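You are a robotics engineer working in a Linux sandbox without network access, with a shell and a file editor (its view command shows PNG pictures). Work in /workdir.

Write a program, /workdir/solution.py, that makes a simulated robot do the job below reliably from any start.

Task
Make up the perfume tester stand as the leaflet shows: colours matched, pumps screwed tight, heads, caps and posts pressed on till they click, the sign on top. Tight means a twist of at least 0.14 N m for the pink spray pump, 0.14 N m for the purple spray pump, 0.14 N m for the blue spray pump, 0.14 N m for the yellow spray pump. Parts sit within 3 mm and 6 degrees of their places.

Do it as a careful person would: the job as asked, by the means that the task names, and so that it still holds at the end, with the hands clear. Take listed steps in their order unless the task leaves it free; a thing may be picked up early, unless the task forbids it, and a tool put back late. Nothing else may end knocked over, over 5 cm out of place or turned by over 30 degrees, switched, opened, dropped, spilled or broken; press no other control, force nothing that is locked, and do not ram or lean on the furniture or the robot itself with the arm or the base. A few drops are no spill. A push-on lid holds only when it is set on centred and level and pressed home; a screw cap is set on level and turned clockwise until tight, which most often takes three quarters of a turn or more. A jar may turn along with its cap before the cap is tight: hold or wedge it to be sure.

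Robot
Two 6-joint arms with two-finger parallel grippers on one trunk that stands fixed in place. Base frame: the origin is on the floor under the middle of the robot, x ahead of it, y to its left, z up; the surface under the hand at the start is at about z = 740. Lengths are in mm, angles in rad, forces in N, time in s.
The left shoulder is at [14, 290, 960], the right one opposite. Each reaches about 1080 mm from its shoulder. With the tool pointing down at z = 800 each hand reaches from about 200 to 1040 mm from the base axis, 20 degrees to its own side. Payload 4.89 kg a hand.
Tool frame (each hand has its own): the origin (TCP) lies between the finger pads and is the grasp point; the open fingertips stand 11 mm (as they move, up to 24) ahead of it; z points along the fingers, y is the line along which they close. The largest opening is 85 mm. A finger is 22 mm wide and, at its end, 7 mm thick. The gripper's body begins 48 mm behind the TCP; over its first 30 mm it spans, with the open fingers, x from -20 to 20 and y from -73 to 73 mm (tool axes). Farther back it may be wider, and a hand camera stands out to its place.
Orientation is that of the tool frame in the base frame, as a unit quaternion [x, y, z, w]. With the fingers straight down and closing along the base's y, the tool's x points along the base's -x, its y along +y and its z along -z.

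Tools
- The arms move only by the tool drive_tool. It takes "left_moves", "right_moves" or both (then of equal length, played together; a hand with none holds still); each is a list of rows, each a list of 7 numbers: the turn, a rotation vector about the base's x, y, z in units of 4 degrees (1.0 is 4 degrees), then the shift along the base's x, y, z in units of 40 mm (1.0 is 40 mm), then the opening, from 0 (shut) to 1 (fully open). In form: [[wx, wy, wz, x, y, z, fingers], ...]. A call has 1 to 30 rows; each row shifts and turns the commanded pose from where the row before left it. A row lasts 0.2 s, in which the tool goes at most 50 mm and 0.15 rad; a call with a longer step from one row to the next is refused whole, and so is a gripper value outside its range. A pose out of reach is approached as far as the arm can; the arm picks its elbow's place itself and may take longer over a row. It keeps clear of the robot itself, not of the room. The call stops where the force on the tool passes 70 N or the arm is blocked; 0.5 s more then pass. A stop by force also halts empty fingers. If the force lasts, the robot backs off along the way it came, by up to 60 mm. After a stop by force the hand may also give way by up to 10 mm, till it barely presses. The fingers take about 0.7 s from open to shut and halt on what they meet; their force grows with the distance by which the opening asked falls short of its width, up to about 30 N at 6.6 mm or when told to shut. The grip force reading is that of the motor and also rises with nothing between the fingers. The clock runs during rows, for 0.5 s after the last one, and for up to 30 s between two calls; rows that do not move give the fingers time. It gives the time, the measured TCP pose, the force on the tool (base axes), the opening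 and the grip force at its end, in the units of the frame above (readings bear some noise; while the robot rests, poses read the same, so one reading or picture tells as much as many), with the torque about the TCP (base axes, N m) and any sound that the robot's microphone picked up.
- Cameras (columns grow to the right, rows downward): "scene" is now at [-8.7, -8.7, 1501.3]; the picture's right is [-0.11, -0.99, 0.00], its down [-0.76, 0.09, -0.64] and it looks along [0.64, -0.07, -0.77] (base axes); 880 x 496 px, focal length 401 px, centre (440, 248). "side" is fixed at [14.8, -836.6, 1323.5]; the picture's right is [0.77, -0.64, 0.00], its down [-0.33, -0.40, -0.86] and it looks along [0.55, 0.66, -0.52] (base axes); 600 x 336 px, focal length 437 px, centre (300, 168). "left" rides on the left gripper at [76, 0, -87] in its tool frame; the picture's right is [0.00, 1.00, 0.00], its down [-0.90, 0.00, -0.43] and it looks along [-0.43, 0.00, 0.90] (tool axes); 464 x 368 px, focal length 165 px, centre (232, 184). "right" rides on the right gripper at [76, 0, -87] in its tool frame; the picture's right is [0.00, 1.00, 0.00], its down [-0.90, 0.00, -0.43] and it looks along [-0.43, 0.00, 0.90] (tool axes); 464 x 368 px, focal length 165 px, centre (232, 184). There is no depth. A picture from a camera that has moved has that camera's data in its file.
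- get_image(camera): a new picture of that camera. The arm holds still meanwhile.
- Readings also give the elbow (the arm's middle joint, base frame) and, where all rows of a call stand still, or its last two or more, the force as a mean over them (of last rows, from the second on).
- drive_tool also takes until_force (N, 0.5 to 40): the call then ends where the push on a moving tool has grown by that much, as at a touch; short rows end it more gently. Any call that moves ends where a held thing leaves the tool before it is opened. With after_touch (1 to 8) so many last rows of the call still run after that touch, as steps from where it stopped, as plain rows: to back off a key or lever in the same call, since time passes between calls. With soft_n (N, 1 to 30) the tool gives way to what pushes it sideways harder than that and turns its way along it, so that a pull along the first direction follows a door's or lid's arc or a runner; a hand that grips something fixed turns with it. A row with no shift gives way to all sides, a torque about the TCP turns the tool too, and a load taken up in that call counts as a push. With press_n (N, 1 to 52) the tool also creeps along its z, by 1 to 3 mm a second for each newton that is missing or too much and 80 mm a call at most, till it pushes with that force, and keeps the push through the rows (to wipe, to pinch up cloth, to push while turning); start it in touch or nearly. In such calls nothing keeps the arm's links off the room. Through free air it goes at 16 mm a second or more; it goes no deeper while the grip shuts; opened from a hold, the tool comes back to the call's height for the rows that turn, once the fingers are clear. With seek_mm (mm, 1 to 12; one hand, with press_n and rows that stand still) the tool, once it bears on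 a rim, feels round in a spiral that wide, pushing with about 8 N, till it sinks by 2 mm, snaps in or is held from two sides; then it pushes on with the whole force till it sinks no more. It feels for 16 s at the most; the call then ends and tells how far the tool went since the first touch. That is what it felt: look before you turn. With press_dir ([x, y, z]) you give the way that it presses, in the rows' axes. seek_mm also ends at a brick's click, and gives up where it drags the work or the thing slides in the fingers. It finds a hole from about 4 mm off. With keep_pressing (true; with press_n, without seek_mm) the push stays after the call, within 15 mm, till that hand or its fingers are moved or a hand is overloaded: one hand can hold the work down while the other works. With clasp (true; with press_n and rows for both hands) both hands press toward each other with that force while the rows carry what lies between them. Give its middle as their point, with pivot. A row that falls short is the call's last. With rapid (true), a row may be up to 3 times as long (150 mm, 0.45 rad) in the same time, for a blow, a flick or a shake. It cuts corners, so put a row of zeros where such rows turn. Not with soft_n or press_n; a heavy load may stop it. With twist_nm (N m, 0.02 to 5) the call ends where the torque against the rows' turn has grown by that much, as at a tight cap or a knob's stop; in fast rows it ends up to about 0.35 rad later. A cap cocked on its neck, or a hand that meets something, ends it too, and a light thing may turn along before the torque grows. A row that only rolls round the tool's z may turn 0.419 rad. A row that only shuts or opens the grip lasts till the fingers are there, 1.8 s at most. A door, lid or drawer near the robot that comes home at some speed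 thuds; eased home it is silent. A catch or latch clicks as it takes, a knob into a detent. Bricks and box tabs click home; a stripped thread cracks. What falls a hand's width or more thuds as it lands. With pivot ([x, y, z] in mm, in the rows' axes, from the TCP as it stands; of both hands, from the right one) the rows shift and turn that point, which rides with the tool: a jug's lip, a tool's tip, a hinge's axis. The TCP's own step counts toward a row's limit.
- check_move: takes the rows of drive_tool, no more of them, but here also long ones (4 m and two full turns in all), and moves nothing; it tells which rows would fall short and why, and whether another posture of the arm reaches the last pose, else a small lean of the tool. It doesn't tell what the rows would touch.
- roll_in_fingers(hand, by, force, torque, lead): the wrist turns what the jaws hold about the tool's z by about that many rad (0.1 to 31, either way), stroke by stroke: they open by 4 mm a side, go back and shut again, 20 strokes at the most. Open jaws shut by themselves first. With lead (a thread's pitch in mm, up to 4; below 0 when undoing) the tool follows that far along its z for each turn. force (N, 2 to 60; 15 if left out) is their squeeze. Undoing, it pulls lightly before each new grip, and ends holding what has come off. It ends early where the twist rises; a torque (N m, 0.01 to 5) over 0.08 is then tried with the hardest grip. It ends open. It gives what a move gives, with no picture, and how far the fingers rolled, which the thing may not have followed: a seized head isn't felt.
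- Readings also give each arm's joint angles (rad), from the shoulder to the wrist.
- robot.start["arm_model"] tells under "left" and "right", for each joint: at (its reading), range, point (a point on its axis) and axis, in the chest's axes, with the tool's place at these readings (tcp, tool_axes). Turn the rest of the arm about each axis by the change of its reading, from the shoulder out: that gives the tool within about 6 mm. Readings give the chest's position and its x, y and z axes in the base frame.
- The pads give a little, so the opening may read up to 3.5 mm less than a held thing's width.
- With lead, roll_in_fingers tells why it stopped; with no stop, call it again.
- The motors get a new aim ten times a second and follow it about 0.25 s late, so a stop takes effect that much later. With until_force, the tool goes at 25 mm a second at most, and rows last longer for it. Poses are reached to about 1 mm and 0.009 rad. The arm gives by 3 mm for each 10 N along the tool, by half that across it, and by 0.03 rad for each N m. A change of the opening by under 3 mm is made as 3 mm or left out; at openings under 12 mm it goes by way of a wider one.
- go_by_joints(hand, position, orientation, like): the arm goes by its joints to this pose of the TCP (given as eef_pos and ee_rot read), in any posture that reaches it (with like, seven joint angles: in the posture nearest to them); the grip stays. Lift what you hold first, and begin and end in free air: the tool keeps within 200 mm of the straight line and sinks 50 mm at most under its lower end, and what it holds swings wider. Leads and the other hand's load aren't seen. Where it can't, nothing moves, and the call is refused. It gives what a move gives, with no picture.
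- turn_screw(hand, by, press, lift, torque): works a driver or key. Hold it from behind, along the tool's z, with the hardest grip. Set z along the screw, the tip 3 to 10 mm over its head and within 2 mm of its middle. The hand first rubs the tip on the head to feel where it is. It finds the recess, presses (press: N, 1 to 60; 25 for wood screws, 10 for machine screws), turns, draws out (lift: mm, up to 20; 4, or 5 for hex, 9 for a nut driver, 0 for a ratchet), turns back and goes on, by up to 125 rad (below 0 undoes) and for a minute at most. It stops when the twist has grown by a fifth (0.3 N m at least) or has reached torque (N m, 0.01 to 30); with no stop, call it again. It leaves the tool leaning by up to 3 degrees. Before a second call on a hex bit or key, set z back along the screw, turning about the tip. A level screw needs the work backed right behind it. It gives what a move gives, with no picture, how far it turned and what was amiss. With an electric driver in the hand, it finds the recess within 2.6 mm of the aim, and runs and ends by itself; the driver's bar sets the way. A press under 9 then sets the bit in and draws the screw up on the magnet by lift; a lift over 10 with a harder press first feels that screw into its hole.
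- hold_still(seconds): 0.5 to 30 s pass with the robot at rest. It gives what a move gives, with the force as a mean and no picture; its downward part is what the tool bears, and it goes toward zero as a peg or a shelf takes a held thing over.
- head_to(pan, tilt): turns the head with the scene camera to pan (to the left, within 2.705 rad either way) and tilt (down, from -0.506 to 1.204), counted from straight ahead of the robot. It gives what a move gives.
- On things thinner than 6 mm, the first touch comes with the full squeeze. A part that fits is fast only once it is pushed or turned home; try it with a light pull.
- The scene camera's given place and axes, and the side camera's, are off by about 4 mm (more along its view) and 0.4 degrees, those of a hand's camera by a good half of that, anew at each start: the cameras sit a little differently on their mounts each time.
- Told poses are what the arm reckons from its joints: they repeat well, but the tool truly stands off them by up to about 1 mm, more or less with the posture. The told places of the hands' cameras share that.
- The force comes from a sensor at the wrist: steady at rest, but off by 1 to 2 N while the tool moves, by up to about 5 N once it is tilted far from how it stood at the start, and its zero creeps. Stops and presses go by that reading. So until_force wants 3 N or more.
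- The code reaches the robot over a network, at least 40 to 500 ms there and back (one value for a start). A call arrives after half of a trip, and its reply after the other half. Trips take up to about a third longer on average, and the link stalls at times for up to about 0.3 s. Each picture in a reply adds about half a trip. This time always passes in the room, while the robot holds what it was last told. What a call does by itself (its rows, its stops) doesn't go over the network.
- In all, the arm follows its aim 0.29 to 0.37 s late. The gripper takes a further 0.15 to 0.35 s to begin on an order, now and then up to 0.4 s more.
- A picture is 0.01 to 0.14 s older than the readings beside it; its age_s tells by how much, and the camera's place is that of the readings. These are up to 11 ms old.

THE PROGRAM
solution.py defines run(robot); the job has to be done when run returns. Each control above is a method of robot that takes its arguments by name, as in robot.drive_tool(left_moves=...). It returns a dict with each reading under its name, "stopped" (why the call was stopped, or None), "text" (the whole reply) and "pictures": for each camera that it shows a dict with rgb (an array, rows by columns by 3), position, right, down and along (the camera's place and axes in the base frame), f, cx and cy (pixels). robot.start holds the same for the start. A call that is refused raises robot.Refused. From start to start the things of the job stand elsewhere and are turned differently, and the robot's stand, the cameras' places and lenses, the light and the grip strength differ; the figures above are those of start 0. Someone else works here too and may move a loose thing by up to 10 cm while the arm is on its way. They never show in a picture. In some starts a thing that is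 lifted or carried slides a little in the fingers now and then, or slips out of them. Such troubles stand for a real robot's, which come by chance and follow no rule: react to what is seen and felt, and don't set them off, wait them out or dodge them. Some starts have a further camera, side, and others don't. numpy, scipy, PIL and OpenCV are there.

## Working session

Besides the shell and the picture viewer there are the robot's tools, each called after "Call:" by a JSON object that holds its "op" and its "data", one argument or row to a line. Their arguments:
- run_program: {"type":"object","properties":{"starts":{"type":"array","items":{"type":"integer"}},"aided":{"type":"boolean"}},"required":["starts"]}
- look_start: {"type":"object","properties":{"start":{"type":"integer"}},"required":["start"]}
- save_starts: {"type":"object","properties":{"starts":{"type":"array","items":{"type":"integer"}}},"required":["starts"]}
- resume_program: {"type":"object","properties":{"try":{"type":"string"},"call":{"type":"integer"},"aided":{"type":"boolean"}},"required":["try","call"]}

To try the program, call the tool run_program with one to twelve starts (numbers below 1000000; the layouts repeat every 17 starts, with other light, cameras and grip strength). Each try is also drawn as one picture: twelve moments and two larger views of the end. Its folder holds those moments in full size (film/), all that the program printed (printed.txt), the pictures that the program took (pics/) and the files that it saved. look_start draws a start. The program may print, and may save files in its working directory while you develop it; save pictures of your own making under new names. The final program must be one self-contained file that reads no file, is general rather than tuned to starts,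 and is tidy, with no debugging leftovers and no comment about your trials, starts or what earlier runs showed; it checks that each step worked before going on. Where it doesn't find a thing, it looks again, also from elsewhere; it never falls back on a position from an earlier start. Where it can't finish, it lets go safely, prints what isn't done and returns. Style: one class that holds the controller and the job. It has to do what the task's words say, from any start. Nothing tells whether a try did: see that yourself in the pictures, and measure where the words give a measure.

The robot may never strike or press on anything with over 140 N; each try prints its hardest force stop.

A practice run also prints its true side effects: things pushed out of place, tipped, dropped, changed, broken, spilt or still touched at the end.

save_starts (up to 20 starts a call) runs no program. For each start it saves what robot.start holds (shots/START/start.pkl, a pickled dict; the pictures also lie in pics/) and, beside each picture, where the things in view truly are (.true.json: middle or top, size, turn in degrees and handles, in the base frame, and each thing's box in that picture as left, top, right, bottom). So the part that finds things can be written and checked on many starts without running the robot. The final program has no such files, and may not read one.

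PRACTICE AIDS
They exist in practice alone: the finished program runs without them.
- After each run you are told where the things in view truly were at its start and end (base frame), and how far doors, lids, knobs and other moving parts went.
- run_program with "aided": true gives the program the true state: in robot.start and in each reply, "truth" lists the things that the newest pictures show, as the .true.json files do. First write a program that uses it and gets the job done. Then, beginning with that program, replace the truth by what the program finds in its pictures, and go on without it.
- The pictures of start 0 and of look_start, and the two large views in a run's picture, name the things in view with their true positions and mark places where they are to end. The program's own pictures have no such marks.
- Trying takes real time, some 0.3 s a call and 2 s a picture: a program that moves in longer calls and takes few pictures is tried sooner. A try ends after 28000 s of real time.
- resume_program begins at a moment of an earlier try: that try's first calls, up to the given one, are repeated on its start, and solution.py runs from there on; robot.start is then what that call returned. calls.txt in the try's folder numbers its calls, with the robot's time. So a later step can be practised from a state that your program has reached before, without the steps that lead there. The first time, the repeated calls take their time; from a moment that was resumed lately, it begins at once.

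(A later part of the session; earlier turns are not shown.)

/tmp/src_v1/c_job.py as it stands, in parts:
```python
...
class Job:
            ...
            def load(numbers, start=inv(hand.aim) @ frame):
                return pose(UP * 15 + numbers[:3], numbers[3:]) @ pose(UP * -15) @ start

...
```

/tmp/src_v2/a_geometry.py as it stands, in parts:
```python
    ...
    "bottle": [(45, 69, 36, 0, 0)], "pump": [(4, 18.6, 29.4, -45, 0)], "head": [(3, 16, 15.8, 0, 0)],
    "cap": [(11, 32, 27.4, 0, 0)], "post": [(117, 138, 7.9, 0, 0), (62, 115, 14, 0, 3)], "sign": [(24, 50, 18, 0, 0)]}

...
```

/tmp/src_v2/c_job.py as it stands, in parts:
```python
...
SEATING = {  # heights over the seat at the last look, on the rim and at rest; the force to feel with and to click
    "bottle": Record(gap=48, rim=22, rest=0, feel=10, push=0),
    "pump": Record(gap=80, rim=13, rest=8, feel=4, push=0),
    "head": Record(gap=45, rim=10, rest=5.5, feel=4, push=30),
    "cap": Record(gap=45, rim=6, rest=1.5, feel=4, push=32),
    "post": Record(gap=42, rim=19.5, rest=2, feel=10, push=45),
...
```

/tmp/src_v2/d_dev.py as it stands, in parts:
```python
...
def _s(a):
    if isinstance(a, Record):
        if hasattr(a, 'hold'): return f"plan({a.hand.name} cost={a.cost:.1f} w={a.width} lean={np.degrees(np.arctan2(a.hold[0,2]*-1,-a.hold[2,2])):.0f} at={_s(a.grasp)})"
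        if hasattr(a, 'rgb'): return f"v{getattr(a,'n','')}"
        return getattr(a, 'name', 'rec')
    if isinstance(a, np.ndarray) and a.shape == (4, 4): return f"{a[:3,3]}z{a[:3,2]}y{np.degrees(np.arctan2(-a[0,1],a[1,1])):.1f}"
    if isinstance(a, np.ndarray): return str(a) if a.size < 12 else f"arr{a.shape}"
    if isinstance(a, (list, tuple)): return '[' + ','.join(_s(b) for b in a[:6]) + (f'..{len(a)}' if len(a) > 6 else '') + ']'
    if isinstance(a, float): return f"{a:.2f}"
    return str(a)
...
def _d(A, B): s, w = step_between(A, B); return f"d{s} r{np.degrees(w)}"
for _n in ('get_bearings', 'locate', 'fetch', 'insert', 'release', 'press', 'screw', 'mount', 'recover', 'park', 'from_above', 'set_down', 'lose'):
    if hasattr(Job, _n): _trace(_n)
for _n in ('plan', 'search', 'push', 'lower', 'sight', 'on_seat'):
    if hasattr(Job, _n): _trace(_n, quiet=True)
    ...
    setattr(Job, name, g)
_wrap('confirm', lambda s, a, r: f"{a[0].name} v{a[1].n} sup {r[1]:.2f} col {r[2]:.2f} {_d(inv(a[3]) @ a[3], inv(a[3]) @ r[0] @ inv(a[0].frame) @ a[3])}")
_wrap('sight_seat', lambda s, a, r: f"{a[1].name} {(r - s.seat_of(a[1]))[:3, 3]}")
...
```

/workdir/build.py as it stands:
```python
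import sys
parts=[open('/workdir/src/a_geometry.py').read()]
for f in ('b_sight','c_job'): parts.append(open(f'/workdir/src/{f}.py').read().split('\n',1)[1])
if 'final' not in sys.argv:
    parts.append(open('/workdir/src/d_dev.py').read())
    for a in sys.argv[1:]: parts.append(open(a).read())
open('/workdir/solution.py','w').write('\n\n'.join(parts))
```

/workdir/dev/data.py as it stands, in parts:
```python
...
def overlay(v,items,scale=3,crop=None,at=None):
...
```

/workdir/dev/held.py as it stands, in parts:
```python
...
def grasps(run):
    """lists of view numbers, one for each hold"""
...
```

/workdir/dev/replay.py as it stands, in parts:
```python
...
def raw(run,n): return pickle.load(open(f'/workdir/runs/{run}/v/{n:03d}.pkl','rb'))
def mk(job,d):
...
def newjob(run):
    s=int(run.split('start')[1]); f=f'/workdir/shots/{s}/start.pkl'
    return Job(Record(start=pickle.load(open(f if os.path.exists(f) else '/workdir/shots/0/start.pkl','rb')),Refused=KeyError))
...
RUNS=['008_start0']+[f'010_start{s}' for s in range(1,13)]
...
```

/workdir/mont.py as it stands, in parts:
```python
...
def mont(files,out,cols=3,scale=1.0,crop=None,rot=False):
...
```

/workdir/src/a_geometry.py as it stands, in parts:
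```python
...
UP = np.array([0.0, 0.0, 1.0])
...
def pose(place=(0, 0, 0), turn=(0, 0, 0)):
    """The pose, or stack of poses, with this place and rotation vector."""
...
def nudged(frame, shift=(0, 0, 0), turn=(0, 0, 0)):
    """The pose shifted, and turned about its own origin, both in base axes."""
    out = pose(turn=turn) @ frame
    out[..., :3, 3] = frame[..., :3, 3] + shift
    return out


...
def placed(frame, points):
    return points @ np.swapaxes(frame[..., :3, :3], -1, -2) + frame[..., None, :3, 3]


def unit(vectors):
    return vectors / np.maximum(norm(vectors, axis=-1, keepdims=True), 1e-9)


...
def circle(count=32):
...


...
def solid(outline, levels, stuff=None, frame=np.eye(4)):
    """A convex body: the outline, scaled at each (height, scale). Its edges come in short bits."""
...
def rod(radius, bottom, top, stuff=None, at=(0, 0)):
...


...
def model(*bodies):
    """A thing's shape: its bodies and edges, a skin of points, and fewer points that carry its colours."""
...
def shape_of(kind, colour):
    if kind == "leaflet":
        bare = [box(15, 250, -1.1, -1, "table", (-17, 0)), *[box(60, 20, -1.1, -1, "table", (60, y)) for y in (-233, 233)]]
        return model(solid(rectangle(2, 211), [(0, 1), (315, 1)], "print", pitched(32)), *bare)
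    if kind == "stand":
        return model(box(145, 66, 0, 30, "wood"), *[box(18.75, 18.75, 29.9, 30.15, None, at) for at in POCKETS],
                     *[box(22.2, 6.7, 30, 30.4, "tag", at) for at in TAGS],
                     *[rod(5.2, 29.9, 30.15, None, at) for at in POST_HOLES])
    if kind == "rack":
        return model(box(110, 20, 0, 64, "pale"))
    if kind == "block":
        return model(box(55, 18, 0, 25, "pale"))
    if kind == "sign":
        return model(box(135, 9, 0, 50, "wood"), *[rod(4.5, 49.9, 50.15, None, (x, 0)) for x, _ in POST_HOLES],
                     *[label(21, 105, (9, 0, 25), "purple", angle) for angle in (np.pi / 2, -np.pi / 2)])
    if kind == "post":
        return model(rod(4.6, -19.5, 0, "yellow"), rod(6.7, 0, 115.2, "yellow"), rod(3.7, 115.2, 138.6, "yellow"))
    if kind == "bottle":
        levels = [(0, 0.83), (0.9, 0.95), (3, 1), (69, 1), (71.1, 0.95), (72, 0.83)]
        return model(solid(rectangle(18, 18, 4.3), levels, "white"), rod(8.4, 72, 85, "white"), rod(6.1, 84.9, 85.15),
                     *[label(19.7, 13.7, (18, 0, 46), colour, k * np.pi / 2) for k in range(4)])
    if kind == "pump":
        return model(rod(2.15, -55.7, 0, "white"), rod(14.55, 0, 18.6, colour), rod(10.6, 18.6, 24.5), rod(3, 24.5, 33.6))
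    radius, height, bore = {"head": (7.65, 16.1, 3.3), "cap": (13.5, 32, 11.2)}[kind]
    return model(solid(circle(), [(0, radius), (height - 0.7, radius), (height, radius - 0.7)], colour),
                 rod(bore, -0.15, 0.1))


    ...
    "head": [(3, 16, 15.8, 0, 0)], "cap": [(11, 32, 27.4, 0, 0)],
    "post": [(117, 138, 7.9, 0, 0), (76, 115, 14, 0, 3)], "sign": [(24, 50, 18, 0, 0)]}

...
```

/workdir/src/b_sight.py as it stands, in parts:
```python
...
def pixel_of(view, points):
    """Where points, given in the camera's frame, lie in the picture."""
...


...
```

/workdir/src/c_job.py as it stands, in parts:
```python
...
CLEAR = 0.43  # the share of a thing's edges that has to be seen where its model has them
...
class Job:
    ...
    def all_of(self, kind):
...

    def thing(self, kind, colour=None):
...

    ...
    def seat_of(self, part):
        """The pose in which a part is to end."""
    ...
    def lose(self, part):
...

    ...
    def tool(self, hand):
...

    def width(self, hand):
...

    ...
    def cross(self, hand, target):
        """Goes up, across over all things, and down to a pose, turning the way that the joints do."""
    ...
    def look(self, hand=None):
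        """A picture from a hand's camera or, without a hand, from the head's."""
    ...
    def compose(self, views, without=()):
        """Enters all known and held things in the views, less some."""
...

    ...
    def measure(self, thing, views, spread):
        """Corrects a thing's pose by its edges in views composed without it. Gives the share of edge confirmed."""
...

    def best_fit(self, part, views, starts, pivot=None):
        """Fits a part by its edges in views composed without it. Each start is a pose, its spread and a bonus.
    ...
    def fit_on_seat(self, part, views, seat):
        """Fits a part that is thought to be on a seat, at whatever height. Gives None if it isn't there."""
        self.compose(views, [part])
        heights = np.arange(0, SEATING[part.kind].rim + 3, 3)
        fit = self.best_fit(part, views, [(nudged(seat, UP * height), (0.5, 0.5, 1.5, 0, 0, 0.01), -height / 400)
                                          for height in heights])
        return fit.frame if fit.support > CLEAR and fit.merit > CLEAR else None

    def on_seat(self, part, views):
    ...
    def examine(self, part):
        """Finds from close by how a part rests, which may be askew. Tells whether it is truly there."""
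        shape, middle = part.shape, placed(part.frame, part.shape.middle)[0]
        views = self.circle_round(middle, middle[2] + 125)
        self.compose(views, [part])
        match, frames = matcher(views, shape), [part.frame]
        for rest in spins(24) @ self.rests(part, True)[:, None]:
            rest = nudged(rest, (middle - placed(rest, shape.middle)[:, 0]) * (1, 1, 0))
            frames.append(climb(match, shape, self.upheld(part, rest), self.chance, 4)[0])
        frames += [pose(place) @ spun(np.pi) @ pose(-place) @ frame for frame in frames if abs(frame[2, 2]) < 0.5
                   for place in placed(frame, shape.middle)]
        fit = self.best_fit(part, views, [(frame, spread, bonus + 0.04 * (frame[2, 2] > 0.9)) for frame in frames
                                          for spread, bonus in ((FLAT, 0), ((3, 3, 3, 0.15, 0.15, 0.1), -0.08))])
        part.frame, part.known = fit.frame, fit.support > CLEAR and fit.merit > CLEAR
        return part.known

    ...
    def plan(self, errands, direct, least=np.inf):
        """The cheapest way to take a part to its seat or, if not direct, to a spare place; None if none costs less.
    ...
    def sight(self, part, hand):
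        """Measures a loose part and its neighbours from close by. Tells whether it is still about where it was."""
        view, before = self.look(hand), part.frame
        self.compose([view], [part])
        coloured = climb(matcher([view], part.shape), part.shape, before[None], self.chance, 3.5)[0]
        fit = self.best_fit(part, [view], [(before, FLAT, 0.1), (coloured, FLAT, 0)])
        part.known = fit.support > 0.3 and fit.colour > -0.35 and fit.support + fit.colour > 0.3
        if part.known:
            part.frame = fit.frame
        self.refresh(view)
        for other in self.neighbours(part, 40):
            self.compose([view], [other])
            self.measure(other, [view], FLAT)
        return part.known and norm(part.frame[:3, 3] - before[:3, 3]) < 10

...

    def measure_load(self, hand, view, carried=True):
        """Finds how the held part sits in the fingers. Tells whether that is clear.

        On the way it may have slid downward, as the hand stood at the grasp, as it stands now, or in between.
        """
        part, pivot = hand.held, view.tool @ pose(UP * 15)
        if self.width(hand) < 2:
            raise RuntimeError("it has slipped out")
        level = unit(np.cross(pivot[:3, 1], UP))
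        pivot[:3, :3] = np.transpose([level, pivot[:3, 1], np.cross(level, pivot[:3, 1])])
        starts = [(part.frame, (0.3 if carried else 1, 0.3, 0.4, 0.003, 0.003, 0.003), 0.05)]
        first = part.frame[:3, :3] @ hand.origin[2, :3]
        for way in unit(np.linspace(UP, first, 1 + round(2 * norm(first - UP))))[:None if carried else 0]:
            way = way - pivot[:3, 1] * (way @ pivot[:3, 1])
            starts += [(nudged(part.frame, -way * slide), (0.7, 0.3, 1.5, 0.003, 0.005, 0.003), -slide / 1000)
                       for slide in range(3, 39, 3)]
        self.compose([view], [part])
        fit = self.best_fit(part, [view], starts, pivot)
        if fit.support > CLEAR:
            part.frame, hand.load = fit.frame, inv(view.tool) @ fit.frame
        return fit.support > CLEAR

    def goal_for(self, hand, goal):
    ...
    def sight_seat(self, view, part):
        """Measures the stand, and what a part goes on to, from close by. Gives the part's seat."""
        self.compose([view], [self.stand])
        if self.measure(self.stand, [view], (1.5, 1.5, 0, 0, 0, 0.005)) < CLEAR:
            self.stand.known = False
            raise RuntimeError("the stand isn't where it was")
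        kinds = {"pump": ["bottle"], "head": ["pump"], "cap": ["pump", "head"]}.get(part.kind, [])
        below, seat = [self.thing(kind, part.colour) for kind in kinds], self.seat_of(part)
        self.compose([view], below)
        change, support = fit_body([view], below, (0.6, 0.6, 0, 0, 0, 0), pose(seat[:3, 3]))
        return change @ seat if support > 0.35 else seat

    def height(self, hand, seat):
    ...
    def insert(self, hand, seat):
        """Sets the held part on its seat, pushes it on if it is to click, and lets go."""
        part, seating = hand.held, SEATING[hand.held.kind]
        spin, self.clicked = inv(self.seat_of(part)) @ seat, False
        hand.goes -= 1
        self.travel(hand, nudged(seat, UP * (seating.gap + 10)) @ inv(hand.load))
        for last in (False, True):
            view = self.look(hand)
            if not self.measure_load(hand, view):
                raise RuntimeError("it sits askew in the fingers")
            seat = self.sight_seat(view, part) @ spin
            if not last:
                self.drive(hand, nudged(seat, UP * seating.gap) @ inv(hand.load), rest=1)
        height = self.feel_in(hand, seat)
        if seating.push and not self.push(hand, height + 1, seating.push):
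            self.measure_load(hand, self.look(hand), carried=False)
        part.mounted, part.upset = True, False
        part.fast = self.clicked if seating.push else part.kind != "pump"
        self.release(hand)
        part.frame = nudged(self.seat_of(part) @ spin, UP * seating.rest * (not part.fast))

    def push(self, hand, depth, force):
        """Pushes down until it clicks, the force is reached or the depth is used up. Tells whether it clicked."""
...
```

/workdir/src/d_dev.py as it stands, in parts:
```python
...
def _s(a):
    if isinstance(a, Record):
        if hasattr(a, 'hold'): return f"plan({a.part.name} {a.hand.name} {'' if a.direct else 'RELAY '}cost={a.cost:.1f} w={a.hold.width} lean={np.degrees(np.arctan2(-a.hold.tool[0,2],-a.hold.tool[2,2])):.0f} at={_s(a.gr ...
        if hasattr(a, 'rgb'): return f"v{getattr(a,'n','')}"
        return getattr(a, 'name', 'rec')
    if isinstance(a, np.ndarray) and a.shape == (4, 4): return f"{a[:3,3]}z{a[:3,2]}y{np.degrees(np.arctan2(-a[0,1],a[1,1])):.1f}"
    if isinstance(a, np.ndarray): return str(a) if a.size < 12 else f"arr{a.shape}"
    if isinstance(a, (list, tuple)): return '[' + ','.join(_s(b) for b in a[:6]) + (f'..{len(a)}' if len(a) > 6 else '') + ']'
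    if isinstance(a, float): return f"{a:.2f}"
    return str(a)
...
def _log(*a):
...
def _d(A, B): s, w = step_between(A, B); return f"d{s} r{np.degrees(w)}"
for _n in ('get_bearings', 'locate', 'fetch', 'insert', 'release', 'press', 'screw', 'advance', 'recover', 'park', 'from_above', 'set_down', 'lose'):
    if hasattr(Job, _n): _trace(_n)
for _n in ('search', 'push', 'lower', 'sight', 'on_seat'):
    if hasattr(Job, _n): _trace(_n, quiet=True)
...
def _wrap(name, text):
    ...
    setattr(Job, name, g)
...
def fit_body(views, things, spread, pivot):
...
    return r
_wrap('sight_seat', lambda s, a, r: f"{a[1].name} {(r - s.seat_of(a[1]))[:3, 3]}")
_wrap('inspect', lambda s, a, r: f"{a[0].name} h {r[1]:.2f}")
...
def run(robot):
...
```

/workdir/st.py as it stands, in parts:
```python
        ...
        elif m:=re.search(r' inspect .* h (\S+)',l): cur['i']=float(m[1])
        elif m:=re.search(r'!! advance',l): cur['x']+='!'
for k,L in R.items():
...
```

```bash
cd /workdir; python - <<'EOF'
p='/workdir/src/a_geometry.py'; s=open(p).read()
s=s.replace("(62, 115, 14, 0, 3)","(76, 115, 14, 0, 3)"); open(p,'w').write(s)
p='/workdir/src/d_dev.py'; s=open(p).read()
s=s.replace('''return f"plan({a.hand.name} cost={a.cost:.1f} w={a.width} lean={np.degrees(np.arctan2(a.hold[0,2]*-1,-a.hold[2,2])):.0f} at={_s(a.grasp)})"''',
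 '''return f"plan({a.part.name} {a.hand.name} {'' if a.direct else 'RELAY '}cost={a.cost:.1f} w={a.hold.width} lean={np.degrees(np.arctan2(-a.hold.tool[0,2],-a.hold.tool[2,2])):.0f} at={_s(a.grasp)})"''')
s=s.replace("'screw', 'mount', 'recover'","'screw', 'advance', 'recover'")
s=s.replace("('plan', 'search', 'push', 'lower', 'sight', 'on_seat')","('search', 'push', 'lower', 'sight', 'on_seat')")
old=s[s.index("_wrap('confirm'"):s.index("_wrap('sight_seat'")]
s=s.replace(old,'''_wrap('best_fit', lambda s, a, r: f"{a[0].name} {_s(a[1])} sup {r.support:.2f} col {r.colour:.2f} {_d(a[2][0][0], r.frame)}")
_fit_body = fit_body
def fit_body(views, things, spread, pivot):
    r = _fit_body(views, things, spread, pivot)
    if things and spread[0] == 0.6: _log('below', things[0].name, f'sup {r[1]:.2f}')
    return r
''')
open(p,'w').write(s)
s=open('st.py').read().replace("mount (\\w+)","advance (\\w+)").replace("!! mount","!! advance"); open('st.py','w').write(s)
EOF
cat > dev/chk.py <<'EOF'
import sys; sys.path[:0]=['/workdir/dev']
from held import *
def setup(job,d):
    for t,(k,c,F,kn,m) in zip(job.things,d['things']): t.frame,t.known,t.mounted=F,kn,m
    for h in job.hands: h.held=None
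    if d['hand']: job.reading[d['hand']+'_gripper_width']=d['width']
def go(run):
    job=newjob(run); out=[]; job.pockets=pickle.load(open(f"/workdir/dev/state{run.split('start')[1]}.pkl",'rb'))['pockets']
    def view(n):
        d=raw(run,n); setup(job,d); h=next(h for h in job.hands if h.name==d['hand'])
        h.sag=(d['frame']-d['told'])[2,3]*0; h.twist=inv(d['told'])@d['frame']
        return mk(job,d),d,h
    log=open(f'/workdir/runs/{run}/log.txt').read()
    for g in grasps(run):
        v,d,h=view(g[0]); part=job.things[d['held']]; h.held=part; h.load=pose((0,PAD_OFFSET,0))@d['load']; part.frame=h.origin=d['tool']@h.load
        fits=[]; bf=job.best_fit
        job.best_fit=lambda *a:(fits.append((bf(*a),a[2][0][0])) or fits[-1][0])
        job.measure_load(h,v,False)
        for n in g[1:3]:
            v,d,h=view(n); h.held=part; part.frame=d['tool']@h.load
            try: job.measure_load(h,v)
            except RuntimeError: pass
        job.best_fit=bf
        out.append(('held',part.kind,run[9:],g[0],[round(f.support,2) for f,_ in fits],[round(norm((f.frame-F)[:3,3]),1) for f,F in fits]))
    for m in re.finditer(r'look (\d+)\n(?:(?!.*look ).*\n){0,5}?.* (inspect|sight_seat) (\w+) (\w+)',log):
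        v,d,h=view(int(m[1])); part=job.thing(m[4],m[3]) if m[3]!='the' else None
        if part is None:
            if d['held']: continue
            part=min(job.all_of(m[4]),key=lambda t:norm((t.frame-d['tool'])[:2,3]))
        if d['held']: h.held=job.things[d['held']]
        job.compose([v],[job.stand]); ss=job.measure(job.stand,[v],(1.5,1.5,0,0,0,.005))
        kinds={"pump": ["bottle"], "head": ["pump"], "cap": ["pump", "head"]}.get(part.kind, []); below=[job.thing(k,part.colour) for k in kinds]; seat=job.seat_of(part)
        job.compose([v],below); ch,bs=fit_body([v],below,(.6,.6,0,0,0,0),pose(seat[:3,3]))
        if d['held']: out.append(('seat',part.kind,run[9:],int(m[1]),round(ss,2),round(bs,2))); continue
        fits=[]; bf=job.best_fit; job.best_fit=lambda *a:(fits.append(bf(*a)) or fits[-1]); job.fit_on_seat(part,[v],ch@seat); job.best_fit=bf; f=fits[0]
        out.append(('insp',part.kind,run[9:],int(m[1]),round(ss,2),round(bs,2),round(f.support,2),round(f.merit,2),round((f.frame-seat)[2,3],1)))
    return out
if __name__=='__main__':
    import multiprocessing as mp
    with mp.Pool(2) as p: R=sum(p.map(go,RUNS[1:]),[])
    pickle.dump(R,open('/tmp/chk.pkl','wb'))
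    for k in SEATING:
        H=[r for r in R if r[:2]==('held',k)]; print(k,'held n',len(H),'sup pct',np.percentile(sum([r[4] for r in H],[]),[0,5,25,50]))
        for r in H:
            if min(r[4])<.5 or max(r[5])>1.5: print('    ',r[2:])
        S=[r for r in R if r[:2]==('seat',k)]
        if S: print('  seat stand',np.percentile([r[4] for r in S],[0,5,50]),'below',np.percentile([r[5] for r in S],[0,5,10,50]),[r[2:] for r in S if 0<r[5]<.35][:8])
        I=[r for r in R if r[:2]==('insp',k)]; print('  insp n',len(I),'stand',np.percentile([r[4] for r in I],[0,5,50]),'below',np.percentile([r[5] for r in I],[0,5,50]),'sup',np.percentile([r[6] for r in I],[0,5,25,50]),'h',np.percentile([r[8] for r in I],[0,5,25,50,75,95,100]))
        for r in I:
            if min(r[6:8])<.52: print('    ',r[2:])
EOF
export OMP_NUM_THREADS=1 OPENBLAS_NUM_THREADS=1; time timeout 570 python dev/chk.py 2>&1 | sed 's/np.float64//g'
```

```text
bottle held n 50 sup pct [0.38 0.62 0.67 0.71]
     ('2', 23, [(0.64), (0.72), (0.69)], [(0.4), (1.7), (0.1)])
     ('2', 29, [(0.67), (0.71), (0.73)], [(0.5), (1.6), (0.1)])
     ('6', 34, [(0.68), (0.75), (0.73)], [(0.5), (1.7), (0.1)])
     ('8', 23, [(0.65), (0.38)], [(0.7), (36.4)])
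     ('8', 35, [(0.62), (0.75), (0.74)], [(0.7), (2.0), (0.0)])
     ('9', 25, [(0.67), (0.8), (0.84)], [(0.9), (6.7), (0.1)])
     ('9', 37, [(0.66), (0.79), (0.81)], [(0.7), (3.3), (0.1)])
     ('9', 43, [(0.67), (0.78), (0.81)], [(0.7), (4.1), (0.1)])
     ('10', 38, [(0.63), (0.62), (0.65)], [(0.8), (0.1), (1.7)])
     ('12', 43, [(0.73), (0.77), (0.78)], [(1.8), (0.1), (0.1)])
  seat stand [0.77 0.82 0.95] below [0. 0. 0. 0.] []
  insp n 46 stand [0.63 0.82 0.95] below [0. 0. 0.] sup [0.42 0.82 0.85 0.88] h [-0.5  -0.3   0.2   0.5   0.97  1.27  2.7 ]
     ('9', 28, (0.96), 0.0, (0.42), (0.48), (0.5))
pump held n 55 sup pct [0.35 0.56 0.68 0.75]
     ('1', 61, [(0.79), (0.67), (0.69)], [(0.9), (9.0), (0.1)])
     ('3', 55, [(0.8), (0.86), (0.83)], [(1.0), (3.4), (0.0)])
     ('3', 69, [(0.82), (0.84), (0.84)], [(0.2), (2.9), (0.0)])
     ('3', 80, [(0.75), (0.85), (0.83)], [(0.6), (5.9), (0.1)])
     ('4', 48, [(0.82), (0.82), (0.84)], [(0.8), (1.9), (0.1)])
     ('4', 74, [(0.73), (0.81), (0.81)], [(0.6), (6.0), (0.1)])
     ('6', 53, [(0.83), (0.78), (0.85)], [(0.5), (0.3), (8.1)])
     ('6', 64, [(0.74), (0.84), (0.85)], [(0.5), (5.6), (0.1)])
     ('7', 50, [(0.82), (0.64), (0.76)], [(0.4), (0.2), (2.9)])
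     ('7', 79, [(0.41), (0.67)], [(0.4), (4.9)])
     ('7', 83, [(0.76), (0.71), (0.79)], [(1.0), (0.1), (6.1)])
     ('9', 64, [(0.39), (0.35), (0.43)], [(1.2), (0.5), (0.5)])
     ('9', 71, [(0.67), (0.71), (0.69)], [(0.9), (8.9), (0.1)])
     ('9', 77, [(0.72), (0.82), (0.79)], [(1.0), (8.5), (0.0)])
     ('9', 99, [(0.65), (0.58), (0.63)], [(0.6), (0.2), (11.3)])
     ('10', 50, [(0.74), (0.63), (0.65)], [(0.9), (8.5), (0.1)])
     ('10', 61, [(0.66), (0.7), (0.69)], [(1.0), (6.0), (0.0)])
     ('10', 67, [(0.67), (0.75), (0.81)], [(0.9), (0.3), (6.0)])
     ('10', 73, [(0.73), (0.71), (0.72)], [(0.7), (6.1), (0.1)])
     ('10', 79, [(0.41), (0.63)], [(1.0), (4.5)])
     ('11', 78, [(0.66), (0.67)], [(1.6), (0.3)])
     ('11', 82, [(0.72), (0.8), (0.76)], [(0.3), (9.1), (0.2)])
     ('11', 97, [(0.72), (0.81), (0.78)], [(0.5), (8.6), (0.0)])
     ('12', 49, [(0.82), (0.76), (0.71)], [(1.5), (3.1), (0.0)])
     ('12', 74, [(0.75), (0.79), (0.84)], [(1.0), (0.1), (8.5)])
     ('12', 80, [(0.77), (0.89), (0.88)], [(0.5), (5.8), (0.0)])
  seat stand [0.54 0.69 0.83] below [0.15 0.21 0.65 0.85] [('9', 50, (0.8), (0.19)), ('9', 51, (0.76), (0.18)), ('9', 52, (0.8), (0.21)), ('9', 53, (0.81), (0.24)), ('9', 72, (0.71), (0.15)), ('9', 73, (0.69), (0.16))]
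  insp n 64 stand [0.67 0.8  0.91] below [0.67 0.68 0.87] sup [0.52 0.55 0.62 0.68] h [-1.1  -0.68 -0.3   4.6   7.72  9.3   9.9 ]
head held n 18 sup pct [0.48 0.52 0.69 0.76]
     ('1', 81, [(0.5), (0.53), (0.48)], [(0.8), (1.3), (0.1)])
     ('1', 87, [(0.51), (0.66), (0.7)], [(0.1), (4.7), (0.2)])
  seat stand [0.66 0.77 0.92] below [0.54 0.59 0.6  0.69] []
  insp n 20 stand [0.74 0.83 0.91] below [0.56 0.62 0.71] sup [0.63 0.64 0.82 0.87] h [-1.5  -1.4  -0.1   1.1   1.85  2.59  4.2 ]
cap held n 12 sup pct [0.73 0.75 0.84 0.89]
  seat stand [0.82 0.83 0.89] below [0.49 0.49 0.52 0.56] []
  insp n 12 stand [0.83 0.84 0.89] below [0.57 0.6  0.73] sup [0.7  0.72 0.75 0.79] h [-0.2  -0.2   0.18  0.5   0.82  1.24  1.3 ]
post held n 7 sup pct [0.67 0.67 0.74 0.82]
     ('3', 141, [(0.77), (0.88)], [(0.3), (4.6)])
  insp n 6 stand [0.66 0.66 0.76] below [0. 0. 0.] sup [0.76 0.77 0.79 0.83] h [-1.1  -1.08 -0.88 -0.5  -0.43  1.7   2.4 ]
sign held n 3 sup pct [0.64 0.64 0.77 0.8 ]
  insp n 3 stand [0.67 0.68 0.75] below [0. 0. 0.] sup [0.76 0.78 0.84 0.92] h [-0.2  -0.14  0.1   0.4   0.6   0.76  0.8 ]
real	1m28.404s
user	2m39.814s
sys	0m1.309s
```

```bash
cd /workdir; cat > dev/t5.py <<'EOF'
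import sys; sys.path[:0]=['/workdir/dev']
from chk import *
ims=[]
for a in sys.argv[1:]:
    s,n0,k=a.split(','); run=f'010_start{s}'; job=newjob(run); n0=int(n0)
    def view(n):
        d=raw(run,n); setup(job,d); h=next(h for h in job.hands if h.name==d['hand']); h.twist=inv(d['told'])@d['frame']
        return mk(job,d),d,h
    v,d,h=view(n0); part=job.things[d['held']]; h.held=part; h.load=pose((0,PAD_OFFSET,0))@d['load']; part.frame=h.origin=d['tool']@h.load
    job.measure_load(h,v,False)
    v,d,h=view(n0+int(k)); h.held=part; F0=part.frame=d['tool']@h.load
    rec=[]; bf=job.best_fit; job.best_fit=lambda *a:(rec.append(a) or bf(*a)); job.measure_load(h,v); job.best_fit=bf
    p,V,starts,pivot=rec[0]
    print(a,' '.join(f"{(f.frame-F0)[2,3]:.1f}:{f.support:.2f}/{f.colour:.2f}" for f in [bf(p,V,[st],pivot) for st in starts[:6]]))
    c=pixel_of(v,placed(inv(v.frame)@F0,np.array([[0,0,0.]])))[0]
    ims+=[overlay(v,[],4,500,c),overlay(v,[(part.shape,F0)],4,500,c),overlay(v,[(part.shape,part.frame)],4,500,c)]
mont(ims,'/workdir/view/a.png',3)
EOF
export OMP_NUM_THREADS=1 OPENBLAS_NUM_THREADS=1; python dev/t5.py 3,80,1 9,71,1 
```

```text
3,80,1 0.3:0.75/0.47 -0.9:0.66/0.48 -6.5:0.40/0.33 -8.0:0.39/0.24 -12.0:0.29/-0.10 -14.8:0.30/-0.11
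9,71,1 0.1:0.62/0.56 -0.4:0.60/0.58 -6.9:0.38/0.38 -7.8:0.36/0.27 -11.9:0.29/-0.02 -15.5:0.24/-0.01
```

View /workdir/view/a.png

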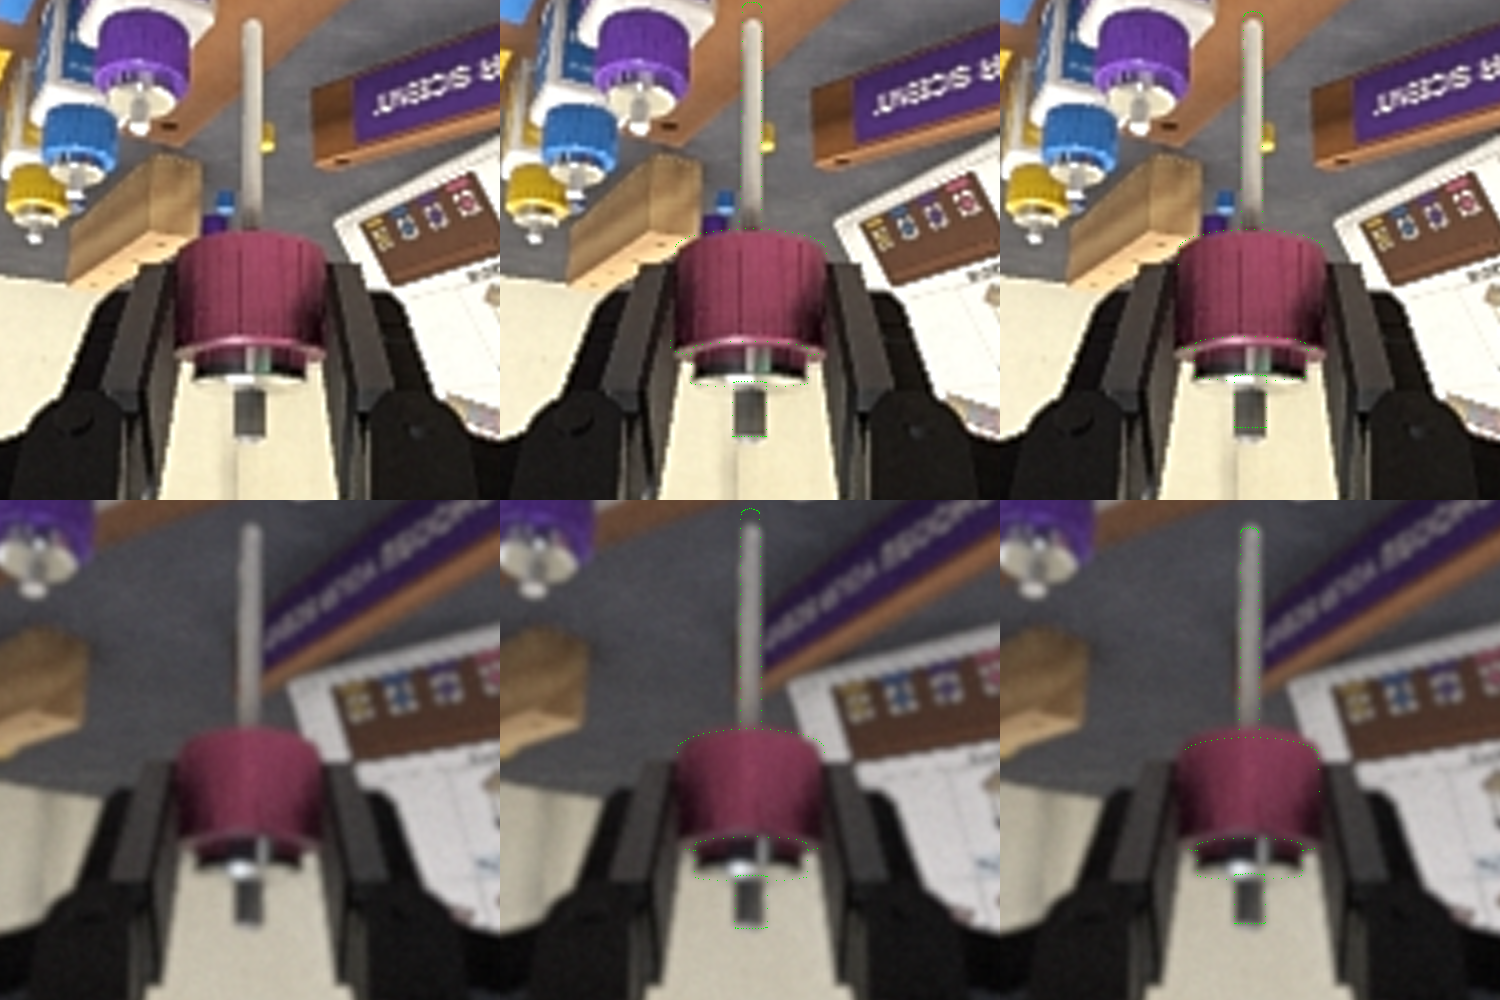

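```bash
cd /workdir; python - <<'EOF'
p='/workdir/src/a_geometry.py'; s=open(p).read()
s=s.replace('''        return model(rod(2.15, -55.7, 0, "white"), rod(14.55, 0, 18.6, colour), rod(10.6, 18.6, 24.5), rod(3, 24.5, 33.6))
''','''        return model(solid(circle(), [(-55.7, 0.7), (-54, 2.15), (0, 2.15)], "white"), rod(14.55, 0, 18.6, colour),
                     rod(10.6, 18.6, 24.5), rod(3, 24.5, 33.6))
''')
open(p,'w').write(s)
p='/workdir/src/c_job.py'; s=open(p).read()
old=s[s.index('    def measure_load'):s.index('        self.compose([view], [part])\n        fit = self.best_fit(part, [view], starts, pivot)')]
new='''    def measure_load(self, hand, view, carried=True):
        """Finds how the held part sits in the fingers, where it may have slid down. Tells whether that is clear."""
        part, pivot = hand.held, view.tool @ pose(UP * 15)
        if self.width(hand) < 2:
            raise RuntimeError("it has slipped out")
        level = unit(np.cross(pivot[:3, 1], UP))
        pivot[:3, :3] = np.transpose([level, pivot[:3, 1], np.cross(level, pivot[:3, 1])])
        starts = [(part.frame, (0.3 if carried else 1, 0.3, 0.4, 0.003, 0.003, 0.003), 0.06)]
        starts += [(nudged(part.frame, -UP * slide), (0.3, 0.3, 1.5, 0.003, 0.005, 0.003), -slide / 1000)
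                   for slide in range(3, 39 * carried, 3)]
'''
s=s.replace(old,new)
s=s.replace("""        return fit.frame if fit.support > CLEAR and fit.merit > CLEAR else None
""","""        return fit.frame if min(fit.support, fit.merit) > CLEAR + 0.05 else None
""")
s=s.replace("fit.frame, fit.support > CLEAR and fit.merit > CLEAR","fit.frame, min(fit.support, fit.merit) > CLEAR")
s=s.replace("""        return change @ seat if support > 0.35 else seat
""","""        if below and support < 0.3 and not part.mounted:
            self.lose(below[-1])
            raise RuntimeError(f"the {below[-1].kind} isn't there")
        return change @ seat if support > 0.35 else seat
""")
s=s.replace("""        if seating.push and not self.push(hand, height + 1, seating.push):
            self.measure_load(hand, self.look(hand), carried=False)
""","""        if seating.push:
            self.push(hand, height + 1, seating.push)
""")
open(p,'w').write(s)
EOF
export OMP_NUM_THREADS=1 OPENBLAS_NUM_THREADS=1; timeout 570 python dev/chk.py 2>&1 | sed 's/np.float64//g' | grep -v "insp\|seat"; python dev/t5.py 1,87,1 1,81,1; python build.py
```

```text
bottle held n 50 sup pct [0.38 0.62 0.67 0.71]
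     ('8', 23, [(0.65), (0.38)], [(0.7), (36.5)])
     ('9', 25, [(0.67), (0.81), (0.84)], [(0.9), (7.7), (0.1)])
     ('9', 37, [(0.66), (0.78), (0.81)], [(0.7), (3.1), (0.1)])
     ('9', 43, [(0.67), (0.78), (0.81)], [(0.7), (3.4), (0.1)])
     ('12', 43, [(0.73), (0.77), (0.78)], [(1.8), (0.1), (0.1)])
     ('9', 28, (0.96), 0.0, (0.42), (0.48), (0.5))
pump held n 55 sup pct [0.33 0.55 0.65 0.73]
     ('7', 79, [(0.42), (0.65)], [(0.4), (5.7)])
     ('9', 64, [(0.39), (0.33), (0.43)], [(1.2), (0.5), (0.5)])
     ('10', 79, [(0.41), (0.55)], [(1.1), (5.2)])
     ('11', 78, [(0.65), (0.65)], [(1.6), (0.3)])
head held n 18 sup pct [0.44 0.52 0.69 0.76]
     ('1', 81, [(0.5), (0.52), (0.44)], [(0.8), (1.7), (0.1)])
     ('1', 87, [(0.51), (0.68), (0.7)], [(0.1), (4.4), (0.3)])
cap held n 12 sup pct [0.73 0.75 0.84 0.89]
post held n 7 sup pct [0.67 0.67 0.74 0.82]
sign held n 3 sup pct [0.64 0.64 0.77 0.8 ]
1,87,1 -0.2:0.29/0.79 -2.6:0.56/0.80 -3.9:0.66/0.71 -4.4:0.68/0.72 -12.3:0.11/0.46 -15.8:0.07/0.09
1,81,1 0.1:0.04/0.51 1.6:0.52/0.57 -6.3:0.10/0.44 -8.6:0.10/0.27 -13.0:0.13/0.07 -15.2:0.17/0.08
```

View /workdir/view/a.png

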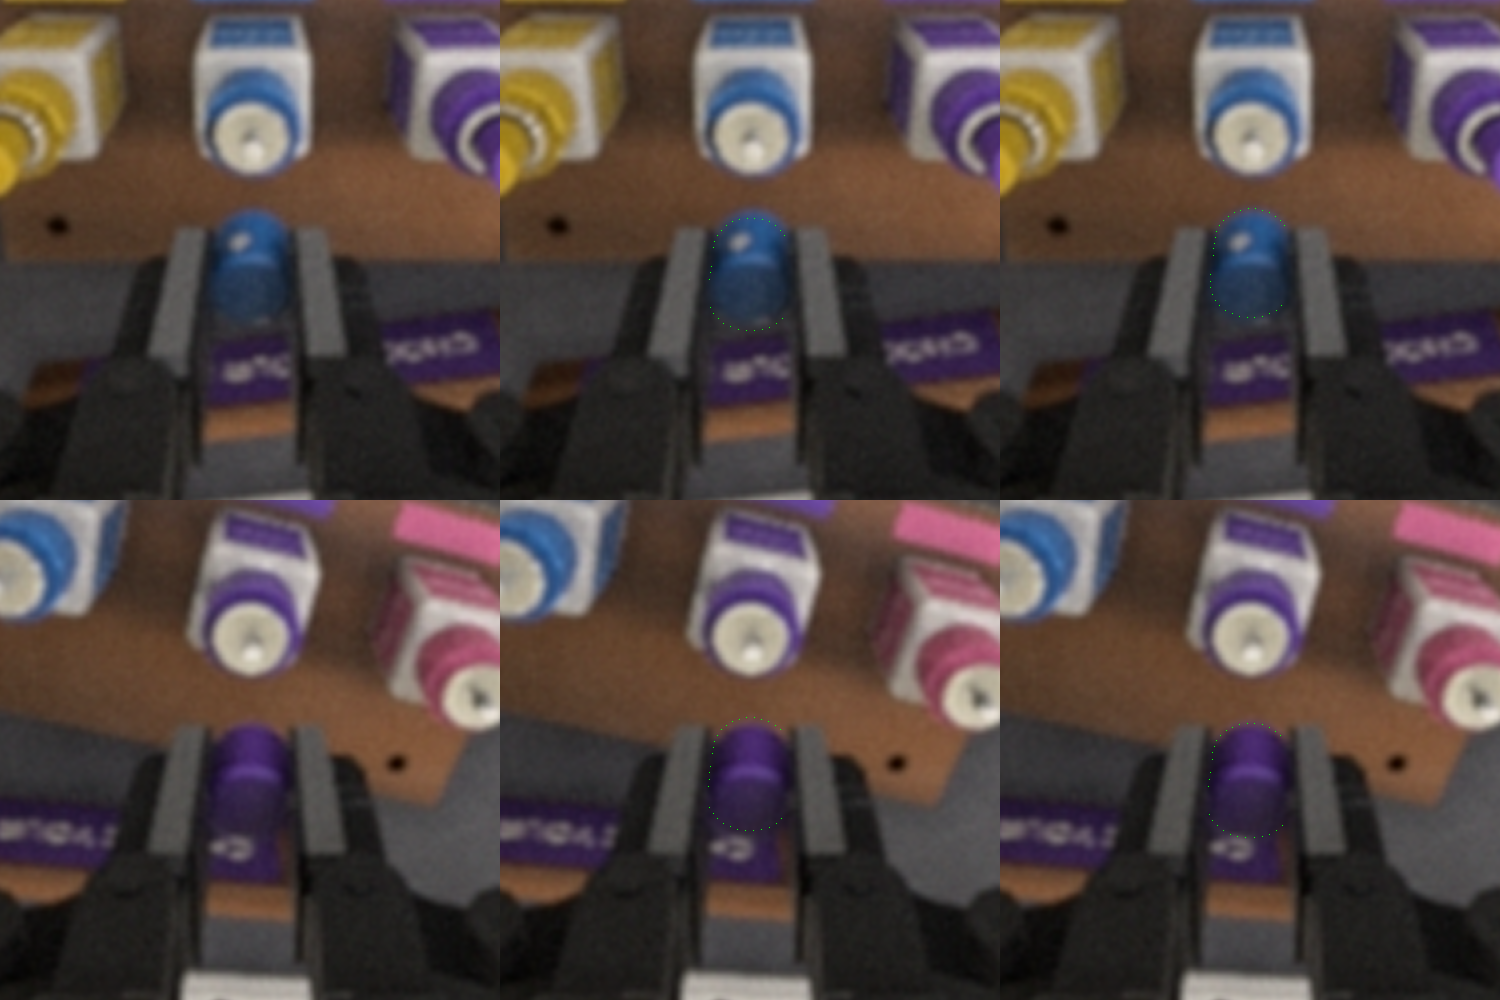

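```bash
cd /workdir; python - <<'EOF'
p='/workdir/src/c_job.py'; s=open(p).read()
old="""            part.frame, hand.load = fit.frame, inv(view.tool) @ fit.frame
        return fit.support > CLEAR
"""
assert old in s
s=s.replace(old,"""            part.frame, hand.load = fit.frame, inv(view.tool) @ fit.frame
        return fit.support > CLEAR or fit.colour > 0.3
""")
open(p,'w').write(s)
EOF
python build.py; python -c "import solution"; python -m pyflakes solution.py 2>/dev/null | head
```

```text
(no output)
```

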